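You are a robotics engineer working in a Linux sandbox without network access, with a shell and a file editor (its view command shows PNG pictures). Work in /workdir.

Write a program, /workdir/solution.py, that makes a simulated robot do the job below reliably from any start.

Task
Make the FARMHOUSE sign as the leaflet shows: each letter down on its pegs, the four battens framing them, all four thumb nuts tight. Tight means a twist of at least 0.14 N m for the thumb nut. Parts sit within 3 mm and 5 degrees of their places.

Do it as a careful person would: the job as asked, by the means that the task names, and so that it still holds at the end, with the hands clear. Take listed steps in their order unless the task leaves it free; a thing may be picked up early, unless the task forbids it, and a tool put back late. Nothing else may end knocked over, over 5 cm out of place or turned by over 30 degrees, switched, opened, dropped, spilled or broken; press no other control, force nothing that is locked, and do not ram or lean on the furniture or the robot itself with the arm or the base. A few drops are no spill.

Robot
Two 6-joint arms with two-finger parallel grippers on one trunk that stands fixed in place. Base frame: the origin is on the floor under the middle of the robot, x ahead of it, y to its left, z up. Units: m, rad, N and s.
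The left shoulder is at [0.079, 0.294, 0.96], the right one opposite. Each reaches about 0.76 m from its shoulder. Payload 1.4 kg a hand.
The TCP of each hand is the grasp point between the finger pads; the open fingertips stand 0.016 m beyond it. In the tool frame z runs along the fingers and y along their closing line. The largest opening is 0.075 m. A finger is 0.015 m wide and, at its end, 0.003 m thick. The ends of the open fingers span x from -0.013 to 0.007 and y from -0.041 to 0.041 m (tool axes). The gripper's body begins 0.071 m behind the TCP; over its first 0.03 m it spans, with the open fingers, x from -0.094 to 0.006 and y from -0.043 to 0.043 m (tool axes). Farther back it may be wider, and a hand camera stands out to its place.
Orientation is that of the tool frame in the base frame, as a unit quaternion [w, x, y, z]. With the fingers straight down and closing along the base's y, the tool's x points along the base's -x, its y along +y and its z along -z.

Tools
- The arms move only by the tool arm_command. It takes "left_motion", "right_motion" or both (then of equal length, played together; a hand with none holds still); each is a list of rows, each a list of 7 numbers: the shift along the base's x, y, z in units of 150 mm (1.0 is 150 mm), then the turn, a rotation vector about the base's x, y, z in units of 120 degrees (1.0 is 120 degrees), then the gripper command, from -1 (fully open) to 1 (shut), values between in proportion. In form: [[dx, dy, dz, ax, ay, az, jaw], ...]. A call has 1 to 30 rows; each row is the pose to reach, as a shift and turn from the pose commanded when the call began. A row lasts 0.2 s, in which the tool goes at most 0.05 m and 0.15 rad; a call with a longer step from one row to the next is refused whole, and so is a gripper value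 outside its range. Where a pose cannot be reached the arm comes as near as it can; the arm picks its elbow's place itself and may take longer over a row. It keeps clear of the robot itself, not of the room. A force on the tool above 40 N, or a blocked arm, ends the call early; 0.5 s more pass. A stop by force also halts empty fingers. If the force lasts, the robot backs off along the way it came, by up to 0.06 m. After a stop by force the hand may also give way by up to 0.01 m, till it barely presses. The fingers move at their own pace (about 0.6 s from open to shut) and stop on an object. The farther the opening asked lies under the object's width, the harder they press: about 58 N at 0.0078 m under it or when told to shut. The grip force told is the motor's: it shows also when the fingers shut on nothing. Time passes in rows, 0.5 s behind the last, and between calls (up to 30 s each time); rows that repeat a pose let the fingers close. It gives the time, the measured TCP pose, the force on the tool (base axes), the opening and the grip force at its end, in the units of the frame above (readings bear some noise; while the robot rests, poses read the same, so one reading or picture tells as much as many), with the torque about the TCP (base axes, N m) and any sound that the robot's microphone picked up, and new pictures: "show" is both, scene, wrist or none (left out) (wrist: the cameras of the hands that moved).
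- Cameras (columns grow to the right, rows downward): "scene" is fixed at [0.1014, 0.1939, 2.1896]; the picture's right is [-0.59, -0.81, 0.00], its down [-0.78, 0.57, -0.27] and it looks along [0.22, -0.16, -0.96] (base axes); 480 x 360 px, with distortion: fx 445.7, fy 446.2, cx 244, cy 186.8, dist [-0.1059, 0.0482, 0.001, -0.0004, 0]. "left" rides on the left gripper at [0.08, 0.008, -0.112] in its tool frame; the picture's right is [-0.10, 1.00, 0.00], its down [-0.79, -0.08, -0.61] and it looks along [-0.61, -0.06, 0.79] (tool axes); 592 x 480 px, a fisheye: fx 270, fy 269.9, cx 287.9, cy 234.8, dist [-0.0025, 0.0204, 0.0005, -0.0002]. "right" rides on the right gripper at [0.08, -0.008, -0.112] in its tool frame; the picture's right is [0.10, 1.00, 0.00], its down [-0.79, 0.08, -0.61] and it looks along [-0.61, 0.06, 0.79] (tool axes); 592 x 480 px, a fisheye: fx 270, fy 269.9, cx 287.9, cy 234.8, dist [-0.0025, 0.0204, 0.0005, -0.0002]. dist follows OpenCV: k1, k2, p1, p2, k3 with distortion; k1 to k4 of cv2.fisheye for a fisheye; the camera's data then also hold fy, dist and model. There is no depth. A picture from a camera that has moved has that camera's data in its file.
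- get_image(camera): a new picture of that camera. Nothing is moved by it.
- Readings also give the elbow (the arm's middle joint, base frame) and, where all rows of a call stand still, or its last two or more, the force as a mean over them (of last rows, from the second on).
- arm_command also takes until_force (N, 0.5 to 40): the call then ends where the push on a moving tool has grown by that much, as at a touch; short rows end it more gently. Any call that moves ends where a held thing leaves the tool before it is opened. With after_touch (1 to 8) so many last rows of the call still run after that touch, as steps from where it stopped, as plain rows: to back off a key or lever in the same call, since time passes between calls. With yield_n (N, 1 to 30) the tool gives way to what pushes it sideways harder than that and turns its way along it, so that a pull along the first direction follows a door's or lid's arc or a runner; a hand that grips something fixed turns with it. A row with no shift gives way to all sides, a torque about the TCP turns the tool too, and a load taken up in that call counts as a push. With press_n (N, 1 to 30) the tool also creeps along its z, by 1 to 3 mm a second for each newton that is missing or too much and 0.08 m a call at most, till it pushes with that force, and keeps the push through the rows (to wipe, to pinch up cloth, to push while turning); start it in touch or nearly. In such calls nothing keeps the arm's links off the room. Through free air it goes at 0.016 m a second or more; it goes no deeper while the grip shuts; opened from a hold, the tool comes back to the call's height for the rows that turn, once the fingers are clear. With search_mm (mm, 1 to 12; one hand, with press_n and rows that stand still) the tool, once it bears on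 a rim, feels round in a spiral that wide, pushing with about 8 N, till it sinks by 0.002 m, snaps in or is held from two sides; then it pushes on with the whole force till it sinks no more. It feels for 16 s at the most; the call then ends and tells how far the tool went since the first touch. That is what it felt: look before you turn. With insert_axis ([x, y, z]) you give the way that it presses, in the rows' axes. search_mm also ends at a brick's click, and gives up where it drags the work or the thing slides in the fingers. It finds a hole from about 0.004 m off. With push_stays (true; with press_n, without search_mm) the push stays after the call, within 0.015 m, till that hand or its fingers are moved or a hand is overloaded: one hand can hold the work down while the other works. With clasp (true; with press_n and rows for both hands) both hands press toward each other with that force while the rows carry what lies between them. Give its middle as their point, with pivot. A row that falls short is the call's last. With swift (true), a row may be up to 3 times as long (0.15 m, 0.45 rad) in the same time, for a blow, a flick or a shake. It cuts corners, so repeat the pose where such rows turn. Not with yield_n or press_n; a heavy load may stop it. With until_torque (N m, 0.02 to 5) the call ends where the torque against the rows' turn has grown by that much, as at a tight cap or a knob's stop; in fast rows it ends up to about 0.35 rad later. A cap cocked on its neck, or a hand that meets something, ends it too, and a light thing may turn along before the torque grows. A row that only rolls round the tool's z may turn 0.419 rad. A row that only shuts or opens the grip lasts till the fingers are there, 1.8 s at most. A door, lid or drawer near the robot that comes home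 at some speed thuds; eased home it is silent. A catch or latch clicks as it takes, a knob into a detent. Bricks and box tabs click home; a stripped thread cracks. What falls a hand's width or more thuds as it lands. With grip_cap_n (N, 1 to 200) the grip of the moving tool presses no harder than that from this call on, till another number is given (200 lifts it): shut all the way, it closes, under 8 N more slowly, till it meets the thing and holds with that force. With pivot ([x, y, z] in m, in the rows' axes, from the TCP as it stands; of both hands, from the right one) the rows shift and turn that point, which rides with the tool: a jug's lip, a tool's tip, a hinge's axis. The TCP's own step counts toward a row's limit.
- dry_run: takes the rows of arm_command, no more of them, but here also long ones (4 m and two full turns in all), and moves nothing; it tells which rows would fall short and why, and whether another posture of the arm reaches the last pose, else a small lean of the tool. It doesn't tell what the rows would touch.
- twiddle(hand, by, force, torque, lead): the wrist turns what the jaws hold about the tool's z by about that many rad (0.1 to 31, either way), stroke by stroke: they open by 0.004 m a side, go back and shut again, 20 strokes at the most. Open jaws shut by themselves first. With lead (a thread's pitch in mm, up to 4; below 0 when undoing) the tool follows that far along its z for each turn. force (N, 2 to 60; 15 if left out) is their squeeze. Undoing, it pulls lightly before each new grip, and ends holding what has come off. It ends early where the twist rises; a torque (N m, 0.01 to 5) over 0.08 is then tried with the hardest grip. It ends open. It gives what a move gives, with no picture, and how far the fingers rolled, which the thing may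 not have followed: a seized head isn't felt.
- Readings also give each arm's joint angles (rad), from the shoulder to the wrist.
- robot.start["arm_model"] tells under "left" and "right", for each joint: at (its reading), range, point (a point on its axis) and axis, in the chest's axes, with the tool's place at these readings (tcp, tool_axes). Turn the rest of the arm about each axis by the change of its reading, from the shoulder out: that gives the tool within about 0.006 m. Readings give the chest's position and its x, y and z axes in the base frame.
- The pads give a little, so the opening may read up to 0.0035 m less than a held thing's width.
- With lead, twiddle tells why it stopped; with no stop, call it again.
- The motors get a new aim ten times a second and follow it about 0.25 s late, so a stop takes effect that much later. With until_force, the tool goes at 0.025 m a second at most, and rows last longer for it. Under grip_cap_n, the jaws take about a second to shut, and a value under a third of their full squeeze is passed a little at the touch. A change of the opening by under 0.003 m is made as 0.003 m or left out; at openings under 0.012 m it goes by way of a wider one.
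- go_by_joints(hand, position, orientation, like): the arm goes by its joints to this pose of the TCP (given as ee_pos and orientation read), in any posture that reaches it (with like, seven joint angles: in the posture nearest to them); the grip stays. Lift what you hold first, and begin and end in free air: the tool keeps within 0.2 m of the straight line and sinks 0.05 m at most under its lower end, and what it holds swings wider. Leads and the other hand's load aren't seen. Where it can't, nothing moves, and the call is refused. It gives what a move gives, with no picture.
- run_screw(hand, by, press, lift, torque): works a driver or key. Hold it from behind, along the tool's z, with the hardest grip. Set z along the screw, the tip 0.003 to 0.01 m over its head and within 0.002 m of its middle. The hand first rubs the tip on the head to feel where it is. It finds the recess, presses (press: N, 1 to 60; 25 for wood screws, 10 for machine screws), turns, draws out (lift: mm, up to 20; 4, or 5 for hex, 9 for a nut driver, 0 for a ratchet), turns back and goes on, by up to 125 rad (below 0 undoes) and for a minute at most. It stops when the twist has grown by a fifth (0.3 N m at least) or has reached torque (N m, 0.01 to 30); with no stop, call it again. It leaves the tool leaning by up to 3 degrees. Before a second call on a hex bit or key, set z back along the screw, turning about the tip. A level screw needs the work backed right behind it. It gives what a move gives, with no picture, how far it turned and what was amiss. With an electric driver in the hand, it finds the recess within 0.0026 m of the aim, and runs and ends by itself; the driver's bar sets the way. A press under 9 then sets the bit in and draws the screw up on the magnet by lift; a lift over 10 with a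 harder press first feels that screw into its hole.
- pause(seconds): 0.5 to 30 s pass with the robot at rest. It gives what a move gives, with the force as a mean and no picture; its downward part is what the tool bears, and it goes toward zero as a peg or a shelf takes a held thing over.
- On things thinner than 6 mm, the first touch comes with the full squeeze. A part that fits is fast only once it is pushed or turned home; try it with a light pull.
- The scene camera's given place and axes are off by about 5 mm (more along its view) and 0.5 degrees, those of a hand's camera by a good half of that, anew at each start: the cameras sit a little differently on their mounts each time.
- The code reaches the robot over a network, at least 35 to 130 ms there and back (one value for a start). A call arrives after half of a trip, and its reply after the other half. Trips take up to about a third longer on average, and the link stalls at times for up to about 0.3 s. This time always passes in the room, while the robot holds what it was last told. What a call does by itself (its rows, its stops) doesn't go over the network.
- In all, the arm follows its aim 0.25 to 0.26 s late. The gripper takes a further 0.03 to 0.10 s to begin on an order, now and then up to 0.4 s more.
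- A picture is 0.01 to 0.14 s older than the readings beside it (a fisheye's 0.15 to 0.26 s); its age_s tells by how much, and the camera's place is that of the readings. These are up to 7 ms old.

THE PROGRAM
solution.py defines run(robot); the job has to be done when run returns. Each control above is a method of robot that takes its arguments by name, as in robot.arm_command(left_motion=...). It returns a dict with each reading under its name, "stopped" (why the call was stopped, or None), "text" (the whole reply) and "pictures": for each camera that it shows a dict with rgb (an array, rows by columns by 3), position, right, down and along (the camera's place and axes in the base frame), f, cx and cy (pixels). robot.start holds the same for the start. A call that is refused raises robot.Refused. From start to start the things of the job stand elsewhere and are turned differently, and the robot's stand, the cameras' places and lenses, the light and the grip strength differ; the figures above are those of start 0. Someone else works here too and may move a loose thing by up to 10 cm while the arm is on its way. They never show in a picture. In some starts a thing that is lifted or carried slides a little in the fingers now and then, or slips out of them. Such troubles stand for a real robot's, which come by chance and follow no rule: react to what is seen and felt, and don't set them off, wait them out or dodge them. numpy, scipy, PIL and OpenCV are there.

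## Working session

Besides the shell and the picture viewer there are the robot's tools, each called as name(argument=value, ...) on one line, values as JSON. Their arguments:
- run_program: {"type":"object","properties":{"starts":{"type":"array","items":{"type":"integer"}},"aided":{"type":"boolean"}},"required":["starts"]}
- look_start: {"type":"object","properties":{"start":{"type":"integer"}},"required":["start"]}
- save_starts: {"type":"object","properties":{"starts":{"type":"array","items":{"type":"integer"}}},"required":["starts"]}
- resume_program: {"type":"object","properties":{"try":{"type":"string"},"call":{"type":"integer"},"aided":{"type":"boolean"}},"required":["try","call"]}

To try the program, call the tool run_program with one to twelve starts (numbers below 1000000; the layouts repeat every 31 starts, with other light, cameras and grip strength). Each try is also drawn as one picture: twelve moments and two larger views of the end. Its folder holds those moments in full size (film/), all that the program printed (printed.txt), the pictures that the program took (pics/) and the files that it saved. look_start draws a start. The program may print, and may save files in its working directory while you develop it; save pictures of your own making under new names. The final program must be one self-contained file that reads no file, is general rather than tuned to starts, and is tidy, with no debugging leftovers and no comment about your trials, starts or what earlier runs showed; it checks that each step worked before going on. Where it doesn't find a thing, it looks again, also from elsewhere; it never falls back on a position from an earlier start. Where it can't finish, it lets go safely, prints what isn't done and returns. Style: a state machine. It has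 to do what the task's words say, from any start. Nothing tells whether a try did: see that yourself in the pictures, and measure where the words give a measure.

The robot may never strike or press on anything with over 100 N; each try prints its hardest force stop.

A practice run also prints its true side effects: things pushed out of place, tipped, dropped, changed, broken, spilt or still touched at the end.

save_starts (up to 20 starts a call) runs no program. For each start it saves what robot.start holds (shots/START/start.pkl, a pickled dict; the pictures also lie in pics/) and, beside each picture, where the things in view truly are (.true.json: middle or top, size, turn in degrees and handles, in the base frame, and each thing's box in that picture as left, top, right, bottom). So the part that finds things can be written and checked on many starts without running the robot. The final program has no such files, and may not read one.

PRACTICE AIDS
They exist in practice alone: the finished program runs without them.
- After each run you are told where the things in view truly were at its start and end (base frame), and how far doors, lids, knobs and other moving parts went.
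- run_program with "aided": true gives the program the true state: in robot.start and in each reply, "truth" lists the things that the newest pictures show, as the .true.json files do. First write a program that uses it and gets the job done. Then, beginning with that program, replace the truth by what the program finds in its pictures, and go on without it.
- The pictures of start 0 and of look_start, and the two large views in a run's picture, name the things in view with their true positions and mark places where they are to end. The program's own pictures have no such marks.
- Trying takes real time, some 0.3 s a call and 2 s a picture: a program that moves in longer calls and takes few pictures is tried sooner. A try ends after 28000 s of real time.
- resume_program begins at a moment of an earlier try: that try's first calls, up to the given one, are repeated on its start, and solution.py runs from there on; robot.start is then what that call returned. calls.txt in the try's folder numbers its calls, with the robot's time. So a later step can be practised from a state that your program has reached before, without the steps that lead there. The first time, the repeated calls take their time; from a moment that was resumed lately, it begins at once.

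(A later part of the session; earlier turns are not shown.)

View /workdir/v/o.png

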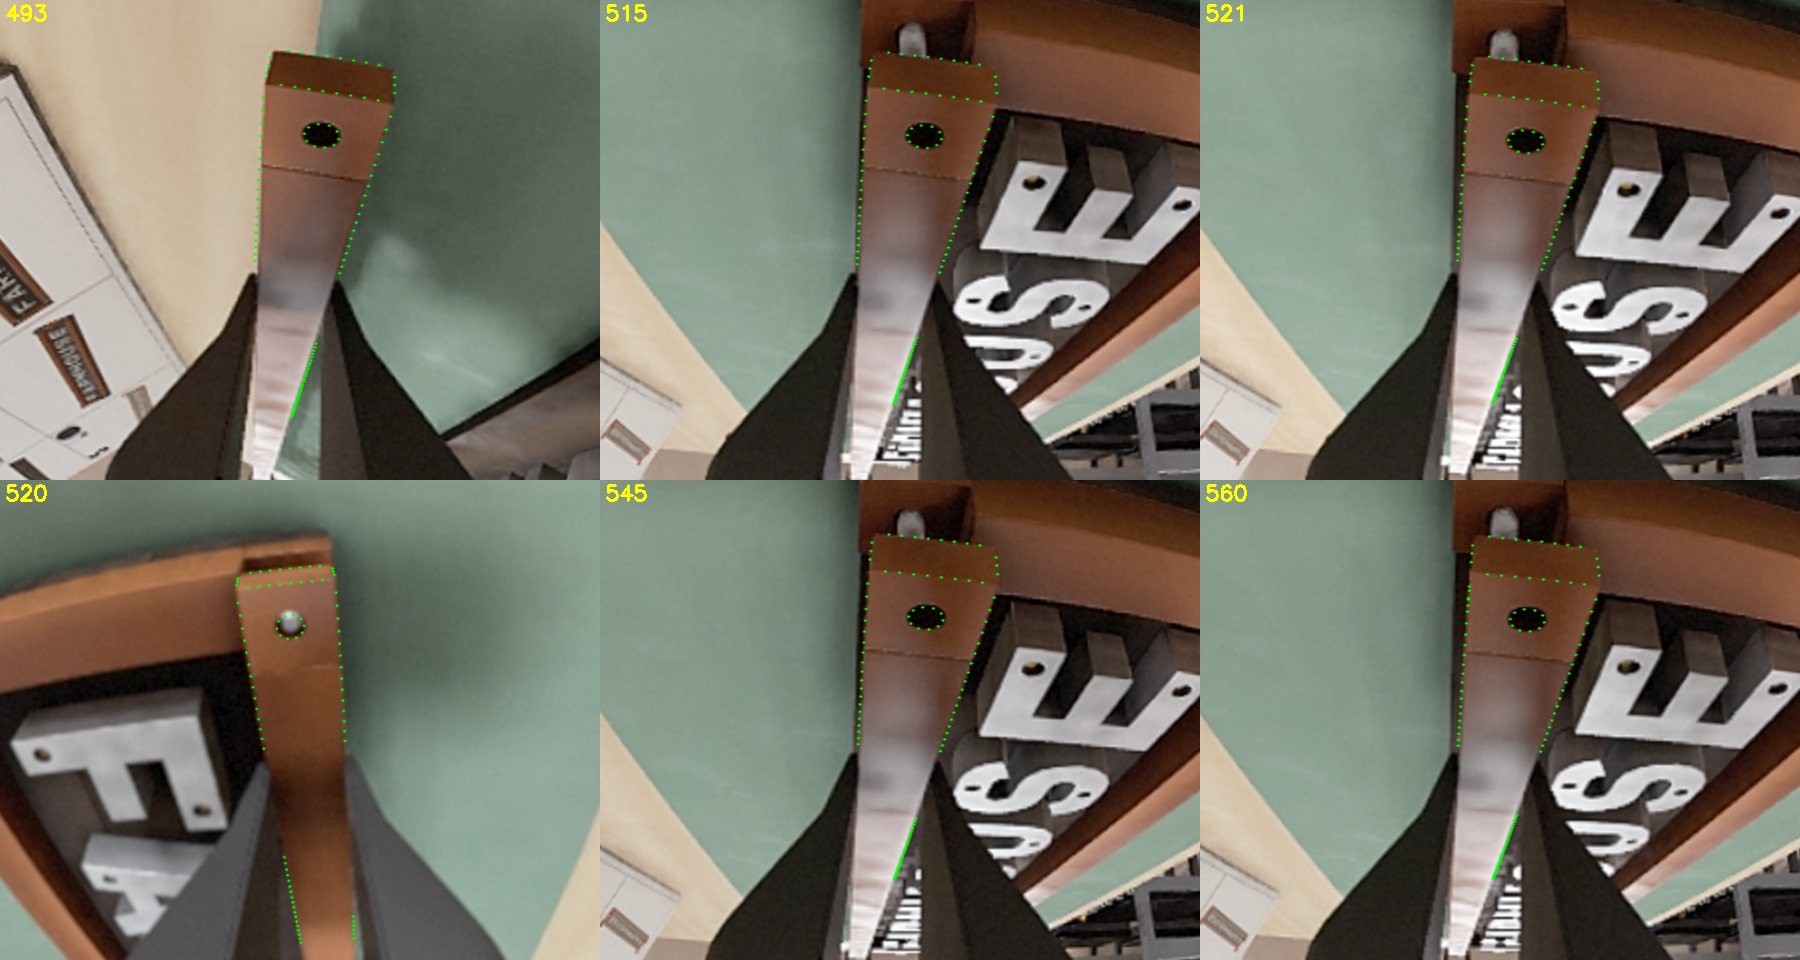

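```bash
cd /workdir; wc src/*.py; cat src/p1*.py src/p5*.py
```

```text
   144    701   4662 src/p1_geometry.py
   343   2349  16556 src/p2_shapes.py
   169   1095   8697 src/p3_view.py
   273   1946  14237 src/p4_find.py
   345   1987  16377 src/p5_robot.py
   520   3791  27183 src/p6_plan.py
   185   1097   9474 src/p7_cell.py
   538   3031  26595 src/p8_job.py
  2517  15997 123781 total
"""Builds the FARMHOUSE sign: nine letters, two short battens, two long battens, four thumb nuts.

Every part is found in the hand cameras' pictures, measured again in the fingers and steered onto
its pegs or studs against the board as the same picture shows it. Lengths are in metres and angles
in radians; the shapes of the parts are written in millimetres.
"""
import cv2
import numpy as np
from numpy.linalg import norm

MM = 0.001
DEG = np.pi / 180
UP = np.array([0.0, 0.0, 1.0])
SIDES = ("left", "right")


# ---------------------------------------------------------------- rigid motions

def turn(vector):
    return cv2.Rodrigues(np.asarray(vector, float))[0]


def turn_vector(R):
    w = np.array([R[2, 1] - R[1, 2], R[0, 2] - R[2, 0], R[1, 0] - R[0, 1]]) / 2
    sine, cosine = norm(w), (np.trace(R) - 1) / 2
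    if cosine < -0.99:
        return cv2.Rodrigues(R)[0].ravel()
    return w * (np.arctan2(sine, cosine) / sine if sine > 1e-12 else 1.0)


def frame(R=None, at=None):
    M = np.eye(4)
    if R is not None:
        M[:3, :3] = R
    if at is not None:
        M[:3, 3] = at
    return M


def shift(x=0.0, y=0.0, z=0.0):
    return frame(at=(x, y, z))


def flat(x, y, z, yaw):
    return frame(turn(UP * yaw), (x, y, z))


def small(d):
    """The motion for six numbers: a shift and a turn vector."""
    return frame(turn(d[3:6]), d[:3])


def six(M):
    return np.r_[M[:3, 3], turn_vector(M[:3, :3])]


def inverse(M):
    return frame(M[:3, :3].T, -M[:3, :3].T @ M[:3, 3])


def apply(M, points):
    return np.asarray(points) @ M[:3, :3].T + M[:3, 3]


def between(A, B, share):
    R = turn(share * turn_vector(B[:3, :3] @ A[:3, :3].T)) @ A[:3, :3]
    return frame(R, A[:3, 3] + share * (B[:3, 3] - A[:3, 3]))


def yaw_of(M):
    return np.arctan2(M[1, 0], M[0, 0])


def tilt_of(M):
    return np.arccos(np.clip(M[2, 2], -1, 1))


def wrap(angle):
    return (angle + np.pi) % (2 * np.pi) - np.pi


def unit(v):
    return v / (norm(v, axis=-1, keepdims=True) + 1e-12)


def spiral(count):
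    """Level points that cover the plane evenly, from the middle outward."""
    return np.sqrt(count) * np.array([np.cos(2.4 * count), np.sin(2.4 * count), 0])


def quaternion(R):
    v = turn_vector(R)
    return [float(a) for a in np.r_[np.cos(norm(v) / 2), unit(v) * np.sin(norm(v) / 2)]]


# ---------------------------------------------------------------- the arm's links

DOWN = np.diag([-1.0, 1.0, -1.0])
JOINT_AXES = np.array([[0, 0, 1], [0, 1, 0], [0, 1, 0], [0, 1, 0], [1, 0, 0], [0, 0, 1]], float)
JOINT_POINTS = np.array([[60, 0, 0], [80, 0, 0], [80, 0, 264], [325, 0, 324], [325, 0, 250], [325, 0, 250]]) * MM
TOOL_AT_ZERO = frame(DOWN, np.array([281, 0, 83.7]) * MM)
SHOULDER = {"left": np.array([0, 0.3, 0.96]), "right": np.array([0, -0.3, 0.96])}
UPPER_ARM, FOREARM, WRIST = 0.264, np.hypot(0.245, 0.06), 0.074
ELBOW_STRAIGHT = -np.arctan2(0.245, 0.06)
JOINT_LOW = np.array([-1.9, -1.0, ELBOW_STRAIGHT + 0.3, -177.5 * DEG, -87.5 * DEG, -117.5 * DEG])
JOINT_HIGH = np.array([1.9, 1.9, 1.3, -2.5 * DEG, 87.5 * DEG, 117.5 * DEG])


def forward(side, q, with_jacobian=False):
    M = frame(at=SHOULDER[side])
    axes, points = [], []
    for axis, point, angle in zip(JOINT_AXES, JOINT_POINTS, q):
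        axes.append(M[:3, :3] @ axis)
        points.append(apply(M, point))
        R = turn(axis * angle)
        M = M @ frame(R, point - R @ point)
    M = M @ TOOL_AT_ZERO
    if not with_jacobian:
        return M
    return M, np.vstack([np.cross(axes, M[:3, 3] - np.array(points)).T, np.transpose(axes)])


def backward(side, M):
    """The joint angles of a tool pose, elbow up; beyond its reach the arm is taken as stretched."""
    R = M[:3, :3] @ DOWN
    wrist = M[:3, 3] - SHOULDER[side] + R @ (JOINT_POINTS[5] - TOOL_AT_ZERO[:3, 3]) - JOINT_POINTS[0]
    swing = np.arctan2(wrist[1], wrist[0])
    Q = turn(-swing * UP) @ R
    pitch = np.arctan2(Q[0, 2], Q[2, 2])
    x = np.hypot(wrist[0], wrist[1]) - 0.02 + WRIST * np.sin(pitch)
    z = wrist[2] + WRIST * np.cos(pitch)
    a, b = UPPER_ARM, FOREARM
    d = np.clip(np.hypot(x, z), 0.05, a + b - 1e-9)
    shoulder = np.arctan2(x, z) - np.arccos((a * a + d * d - b * b) / (2 * a * d))
    elbow = np.pi - np.arccos((a * a + b * b - d * d) / (2 * a * b)) + ELBOW_STRAIGHT
    return np.array([swing, shoulder, elbow, pitch - shoulder - elbow,
                     -np.arcsin(np.clip(Q[1, 2], -1, 1)), np.arctan2(Q[1, 0], Q[1, 1])])


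def pointing(yaw, pitch=0.0, lean=0.0):
    """Fingers down, the camera looking toward yaw; pitch lifts the fingers that way, lean sideways."""
    return turn(UP * yaw) @ turn([0, -pitch, 0]) @ turn([lean, 0, 0]) @ DOWN


# ---------------------------------------------------------------- where the arms truly are

PLAY = np.array([6, 29, 15, 21, 18, 14]) * 1e-3
SAG = np.array([0, 5, 3, -1, 0, 0]) * 1e-3
BACKLASH = np.array([3.2, 2, 0.5, 3, 3.4, 3.2]) * 1e-3
FLEX = np.array([0, 45, 0, 94, 88, 0]) * 1e-3
STIFFNESS = np.array([80, 80, 80, 10, 10, 10.0])
MODEL_DOUBT = np.diag(np.square([0.8 * MM] * 3 + [0.003] * 3))
FULL_OPENING = 0.075


class Calibration:
    """A Kalman filter over the board's pose and, for each arm, the errors of its readings.

    An arm has six numbers each for joint offsets, the tool's seat, backlash and flex.
    """

    def __init__(self):
        arm = np.r_[np.zeros(12), BACKLASH, FLEX]
        doubt = np.r_[[0.02] * 3, [0.06] * 3, [1.5 * MM] * 3, [0.006] * 3, [0.001] * 6, [0.02] * 6]
        self.state = np.r_[0.45, 0, 0.748, -np.pi / 2, arm, arm]
        self.covariance = np.diag(np.square(np.r_[0.2, 0.2, 0.01, 0.3, doubt, doubt]))

    @staticmethod
    def place(side):
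        start = 4 + 24 * SIDES.index(side)
        return slice(start, start + 24)

    @property
    def board(self):
        return flat(*self.state[:4])

    @staticmethod
    def weight_levers(side, q):
        M, J = forward(side, q, True)
        centre = M[:3, :3] @ [-0.044, 0, -0.1]
        return -(J[:3] + np.cross(J[3:].T, centre).T)[2]

    def terms(self, side):
        return self.state[self.place(side)].reshape(4, 6)

    def true_joints(self, side, q, way):
        offsets, _, backlash, flex = self.terms(side)
        return q + offsets - backlash * way + flex * self.weight_levers(side, q + offsets)

    def read_joints(self, side, q, way):
        offsets, _, backlash, flex = self.terms(side)
        return q - offsets + backlash * way - flex * self.weight_levers(side, q)

    def predict(self, side, q, way):
        """The tool's pose, and how its pose against the board changes with the state."""
        true = self.true_joints(side, q, way)
        M, J = forward(side, true, True)
        M = M @ small(self.terms(side)[1])
        to_tool = np.kron(np.eye(2), M[:3, :3].T)
        J = to_tool @ J
        H = np.zeros((6, len(self.state)))
        H[:3, :3] = -M[:3, :3].T
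        H[:, 3] = -to_tool @ np.r_[np.cross(UP, M[:3, 3] - self.state[:3]), UP]
        H[:, self.place(side)] = np.c_[J, np.eye(6), -J * way, J * self.weight_levers(side, true)]
        return M, H

    def doubt(self, side, q, way):
        H = self.predict(side, q, way)[1]
        return H @ self.covariance @ H.T + MODEL_DOUBT

    def loosen_board(self, amount):
        self.covariance[[0, 1, 3], [0, 1, 3]] += np.square([amount, amount, amount / 0.3])

    def update(self, side, q, way, on_board, information):
        """Takes in the tool's pose as it was seen in the board's frame."""
        noise = np.linalg.inv(information + np.eye(6)) + MODEL_DOUBT
        before = self.state.copy()
        for _ in range(3):
            M, H = self.predict(side, q, way)
            surprise = six(inverse(M) @ self.board @ on_board) + H @ (self.state - before)
            gain = self.covariance @ H.T @ np.linalg.inv(H @ self.covariance @ H.T + noise)
            self.state = before + gain @ surprise
        self.covariance -= gain @ H @ self.covariance
        self.covariance = (self.covariance + self.covariance.T) / 2
        drifting = np.arange(6) + self.place(side).start
        self.covariance[drifting, drifting] += 0.0002 ** 2
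        self.loosen_board(0.05 * MM)


class Arm:
    """One arm. Friction holds each joint back by its play, so commands lead the joint by as much."""

    def __init__(self, side, calibration, reply):
        self.side, self.calibration = side, calibration
        self.outward = -1 if side == "left" else 1
        self.mount, self.gains = None, None
        self.play = {1: PLAY - SAG, -1: PLAY + SAG}
        self.read(reply)
        self.command = self.q.copy()
        self.jaw = -1.0
        self.in_step = False
        self.refused = []

    def read(self, reply):
        q = np.array(reply[self.side + "_joint angles"])[[0, 1, 3, 4, 5, 6]] - np.array([0, 0, 1, 1, 1, 0]) * np.pi / 2
        self.q = q * ([-1, 1, 1, 1, 1, 1] if self.side == "left" else [1, 1, 1, 1, -1, -1])
        self.opening = reply[self.side + "_opening"]
        self.twist = reply[self.side + "_moment"][2]

    @property
    def way(self):
        return np.tanh(2 * (self.command - self.q) / PLAY)

    @property
    def joints(self):
        return self.calibration.true_joints(self.side, self.q, self.way)

    @property
    def seat(self):
        return small(self.calibration.terms(self.side)[1])

    @property
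    def tool(self):
        return self.tool_at(self.joints)

    def tool_at(self, joints):
        """The tool's pose in the board's frame."""
        return inverse(self.calibration.board) @ forward(self.side, joints) @ self.seat

    def joints_for(self, tool):
        return backward(self.side, self.calibration.board @ tool @ inverse(self.seat))

    def offset(self, point):
        """The level way from the arm's first axis to a point, in the board's frame."""
        return (point - apply(inverse(self.calibration.board), SHOULDER[self.side] + JOINT_POINTS[0])) * [1, 1, 0]

    def within_reach(self, tool):
        """The pose, drawn toward the shoulder as far as the elbow needs."""
        for _ in range(20):
            if self.joints_for(tool)[2] > JOINT_LOW[2] - 0.05:
                break
            tool = shift(*(-2 * MM * unit(self.offset(tool[:3, 3])))) @ tool
        return tool

    def room(self, joints):
        """How far the joints keep from their ends, in radians."""
        q = joints - self.calibration.terms(self.side)[0]
        return min((q - JOINT_LOW - PLAY).min(), (JOINT_HIGH - PLAY - q).min())

    def plays(self, joints):
        """The leads that move the joints up and down; the shoulder's grow with the arm's reach."""
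        load = np.array([1, 1 - 0.36 * joints[2], 1, 1, 1, 1])
        return self.play[1] * load, -self.play[-1] * load

    def commands_for(self, path, push=None):
        """Commands that take the true joints along a path; push is a force to add at its end."""
        aim, command, commands = self.joints, self.command.copy(), []
        travel = np.abs(path - aim).max(0)
        present = np.clip(self.command - self.q, -1.4 * PLAY, 1.4 * PLAY) * (travel < 0.02)
        resting = (travel <= 0.001) & ((np.arange(6) == 2) | (push is not None))
        command = np.where(resting, self.q + np.mean(self.plays(aim), 0), command)
        self.last_way = np.zeros(6)
        for joints in path:
            way = np.sign(joints - aim) * (np.abs(joints - aim) > 0.001)
            up, down = self.plays(joints)
            lead = np.where(way > 0, np.maximum(up, present), np.minimum(down, present))
            command = np.where(way != 0, self.calibration.read_joints(self.side, joints, way) + lead, command)
            aim = np.where(way != 0, joints, aim)
            self.last_way = np.where(way != 0, way, self.last_way)
            commands.append(command)
        if push is not None:
            commands += [command + share * self.strain(np.r_[push, 0, 0, 0]) for share in (0.33, 0.67, 1)]
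        return list(np.clip(commands, JOINT_LOW - [0, 0, 0.15, 0, 0, 0], JOINT_HIGH))

    def strain(self, wrench):
        """What a force and a torque at the tool, in the board's axes, add to the joints' commands."""
        return self.rates(self.tool[:3, 3]).T @ wrench / STIFFNESS

    def rates(self, point):
        """How a point that rides with the tool shifts and turns for each joint, in the board's axes."""
        M, J = forward(self.side, self.joints, True)
        board = self.calibration.board
        lever = apply(board, point) - M[:3, 3]
        return np.kron(np.eye(2), board[:3, :3].T) @ np.r_[J[:3] + np.cross(J[3:].T, lever).T, J[3:]]

    def line(self, start, goal, step=0.012):
        """The true joint angles along a straight move of the tool."""
        size = max(norm(goal[:3, 3] - start[:3, 3]), 0.3 * norm(six(inverse(start) @ goal)[3:]))
        return [self.joints_for(between(start, goal, share)) for share in np.linspace(0, 1, int(size / step) + 2)[1:]]

    def learn_play(self, before):
        for way, lead in zip((1, -1), self.plays(self.q)):
            sure = (self.last_way == way) & (way * (self.q - before) > 0.004)
            ratio = np.clip((self.command - self.q) / lead, 0.4, 1.6)
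            self.play[way] = np.where(sure, self.play[way] * (0.9 + 0.1 * ratio), self.play[way])


class Trouble(Exception):
    """A step did not work."""


class Body:
    """The robot: moves the arms along paths of true joint angles and takes pictures."""

    def __init__(self, robot):
        self.robot = robot
        self.calibration = Calibration()
        self.arms = {side: Arm(side, self.calibration, robot.start) for side in SIDES}

    def read(self, reply):
        for arm in self.arms.values():
            arm.read(reply)
        return reply

    def take_command(self, arm):
        """Rows count from the commanded pose, which only a move by joints states outright."""
        M = forward(arm.side, np.clip(arm.q, JOINT_LOW, JOINT_HIGH))
        for rise in (0.01, 0.04):
            goal = shift(z=rise) @ M
            try:
                self.robot.go_by_joints(hand=arm.side, position=goal[:3, 3].tolist(), orientation=quaternion(goal[:3, :3]))
            except self.robot.Refused:
                continue
            arm.command, arm.in_step = backward(arm.side, goal), True
            break
        self.read(self.robot.pause(seconds=0.5))

    @staticmethod
    def rows(arm, commands, jaw):
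        origin = forward(arm.side, arm.command)
        poses = [forward(arm.side, command) for command in commands]
        return [[*((M[:3, 3] - origin[:3, 3]) / 0.15).tolist(),
                 *(turn_vector(M[:3, :3] @ origin[:3, :3].T) / (120 * DEG)).tolist(), float(jaw)] for M in poses]

    def send(self, commands, **options):
        """Plays equally long lists of joint commands, by arm."""
        steps = {arm: [arm.command] for arm in commands}
        for index in range(len(next(iter(commands.values())))):
            size = 0
            for arm, own in commands.items():
                A, B = forward(arm.side, steps[arm][-1]), forward(arm.side, own[index])
                size = max(size, norm(B[:3, 3] - A[:3, 3]) / 0.045, norm(six(inverse(A) @ B)[3:]) / 0.135)
            for arm, own in commands.items():
                steps[arm] += list(np.linspace(steps[arm][-1], own[index], int(size) + 2)[1:])
        for first in range(1, len(next(iter(steps.values()))), 22):
            batch = {arm: own[first:first + 22] for arm, own in steps.items()}
            self.play({arm: self.rows(arm, own, arm.jaw) for arm, own in batch.items()},
                      {arm: own[-1] for arm, own in batch.items()}, **options)

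    def play(self, rows, ends, **options):
        """Plays rows, by arm, that end at the given joint commands."""
        reply = self.read(self.robot.arm_command(**{arm.side + "_motion": own for arm, own in rows.items()}, **options))
        short = bool(reply["stopped"]) or "short" in reply["text"]
        for arm, end in ends.items():
            arm.command = arm.q.copy() if short else end
            arm.in_step &= not short
        if short:
            raise Trouble("the move ended early: " + (reply["stopped"] or "out of reach"))

    def follow(self, paths, push=None, free=True):
        """Takes arms along paths of true joint angles, together, and lets them come to rest."""
        for arm, path in paths.items():
            if path[-1][2] < ELBOW_STRAIGHT + 0.01:
                raise Trouble("the way is out of reach")
            if not arm.in_step:
                self.take_command(arm)
        before = {arm: arm.q for arm in paths}
        commands = {arm: arm.commands_for(path, push) for arm, path in paths.items()}
        length = max(map(len, commands.values())) + 2
        self.send({arm: own + own[-1:] * (length - len(own)) for arm, own in commands.items()})
        if free and push is None:
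            for arm in paths:
                arm.learn_play(before[arm])

    def move(self, goals, step=0.012, **options):
        """Moves tools, by arm, straight to their poses."""
        starts = {arm: arm.tool for arm in goals}
        goals = {arm: arm.within_reach(goal) for arm, goal in goals.items()}
        size = max(max(norm(goals[arm][:3, 3] - M[:3, 3]), 0.3 * norm(six(inverse(M) @ goals[arm])[3:]))
                   for arm, M in starts.items())
        shares = np.linspace(0, 1, int(size / step) + 2)[1:]
        self.follow({arm: [arm.joints_for(between(M, goals[arm], share)) for share in shares]
                     for arm, M in starts.items()}, **options)

    def settle(self, goals, tolerance):
        """Moves tools to their poses, again where the readings show them off."""
        for _ in range(3):
            self.move(goals, 0.007)
            goals = {arm: goal for arm, goal in goals.items() if norm(arm.tool[:3, 3] - goal[:3, 3]) > tolerance}
            if not goals:
                break

    def stir(self, arms, force, twist):
        """Lets tools that bear on something push once round sideways, and twist to and fro."""
        wrenches = [np.r_[force * np.cos(angle), force * np.sin(angle), 0, 0, 0, twist * np.sin(2 * angle + force)]
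                    for angle in np.arange(0, 391, 30) * DEG] + [np.zeros(6)]
        self.send({arm: [arm.command + arm.strain(wrench) for wrench in wrenches] for arm in arms})

    def draw(self, arm, way, push):
        """Pushes with a tool, and moves it along a way while it keeps pushing."""
        strain = arm.strain(np.r_[push, 0, 0, 0])
        pressing = [arm.command + share * strain for share in (0.33, 0.67, 1, 1)]
        commands = arm.commands_for(np.array(arm.line(arm.tool, shift(*way) @ arm.tool, 0.005)))
        self.send({arm: pressing + [command + strain for command in commands + commands[-1:]]})

    def stroke(self, arm, path, opening, squeeze):
        """Opens the fingers, swings along a path of true joint angles, grips and swings back."""
        commands = arm.commands_for(np.array(path + path[-2::-1]))
        out, back = commands[:len(path)], commands[len(path):]
        rows = (self.rows(arm, [arm.command] + out + out[-1:], 1 - 2 * opening / FULL_OPENING)
                + self.rows(arm, out[-1:] + back + back[-1:], 1.0))
        arm.jaw = 1.0
        self.play({arm: rows}, {arm: back[-1]}, swift=True, grip_cap_n=squeeze)

    def allows(self, arm, tool):
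        """Whether the robot would go to a pose without meeting itself; notes a pose that it would not."""
        joints = arm.joints_for(tool)
        commands = np.linspace(arm.command, self.calibration.read_joints(arm.side, joints, 0), 6)[1:]
        reply = self.robot.dry_run(**{arm.side + "_motion": self.rows(arm, commands, arm.jaw)})
        short = "5" in reply.get(arm.side + " hand would fall short", "").split("(")[0]
        if short:
            arm.refused.append(joints)
        return not short

    def relax(self, arms):
        """Takes the push out of arms, so that they stay where they are when the fingers let go."""
        self.send({arm: [arm.q + np.mean(arm.plays(arm.q), 0)] * 2 for arm in arms})

    def jaws(self, openings):
        for arm, opening in openings.items():
            arm.jaw = float(np.clip(1 - 2 * opening / FULL_OPENING, -1, 1))
        self.send({arm: [arm.command] * 3 for arm in openings}, grip_cap_n=200)

    def look(self, arm):
        picture = self.robot.get_image(camera=arm.side)["pictures"][arm.side]
        if arm.mount is None:
            self.find_fingers(arm, picture)
        return View(picture, arm.tool, arm.mount, arm.opening, np.ones(3) if arm.gains is None else arm.gains)

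    @staticmethod
    def find_fingers(arm, picture):
        """Takes the camera's place on the hand from the outline of the fingers."""
        mount = nominal_mount(arm.side)
        view = View(picture, np.eye(4), mount, arm.opening, np.ones(3))
        prior = np.diag(1 / np.square([5 * MM] * 3 + [1e-5] * 3))
        fit = view.align(finger_edges(arm.opening), inverse(mount), prior, (14, 8, 4, 2, 2))
        arm.mount = inverse(fit.pose) if fit.share > 0.6 else mount
```

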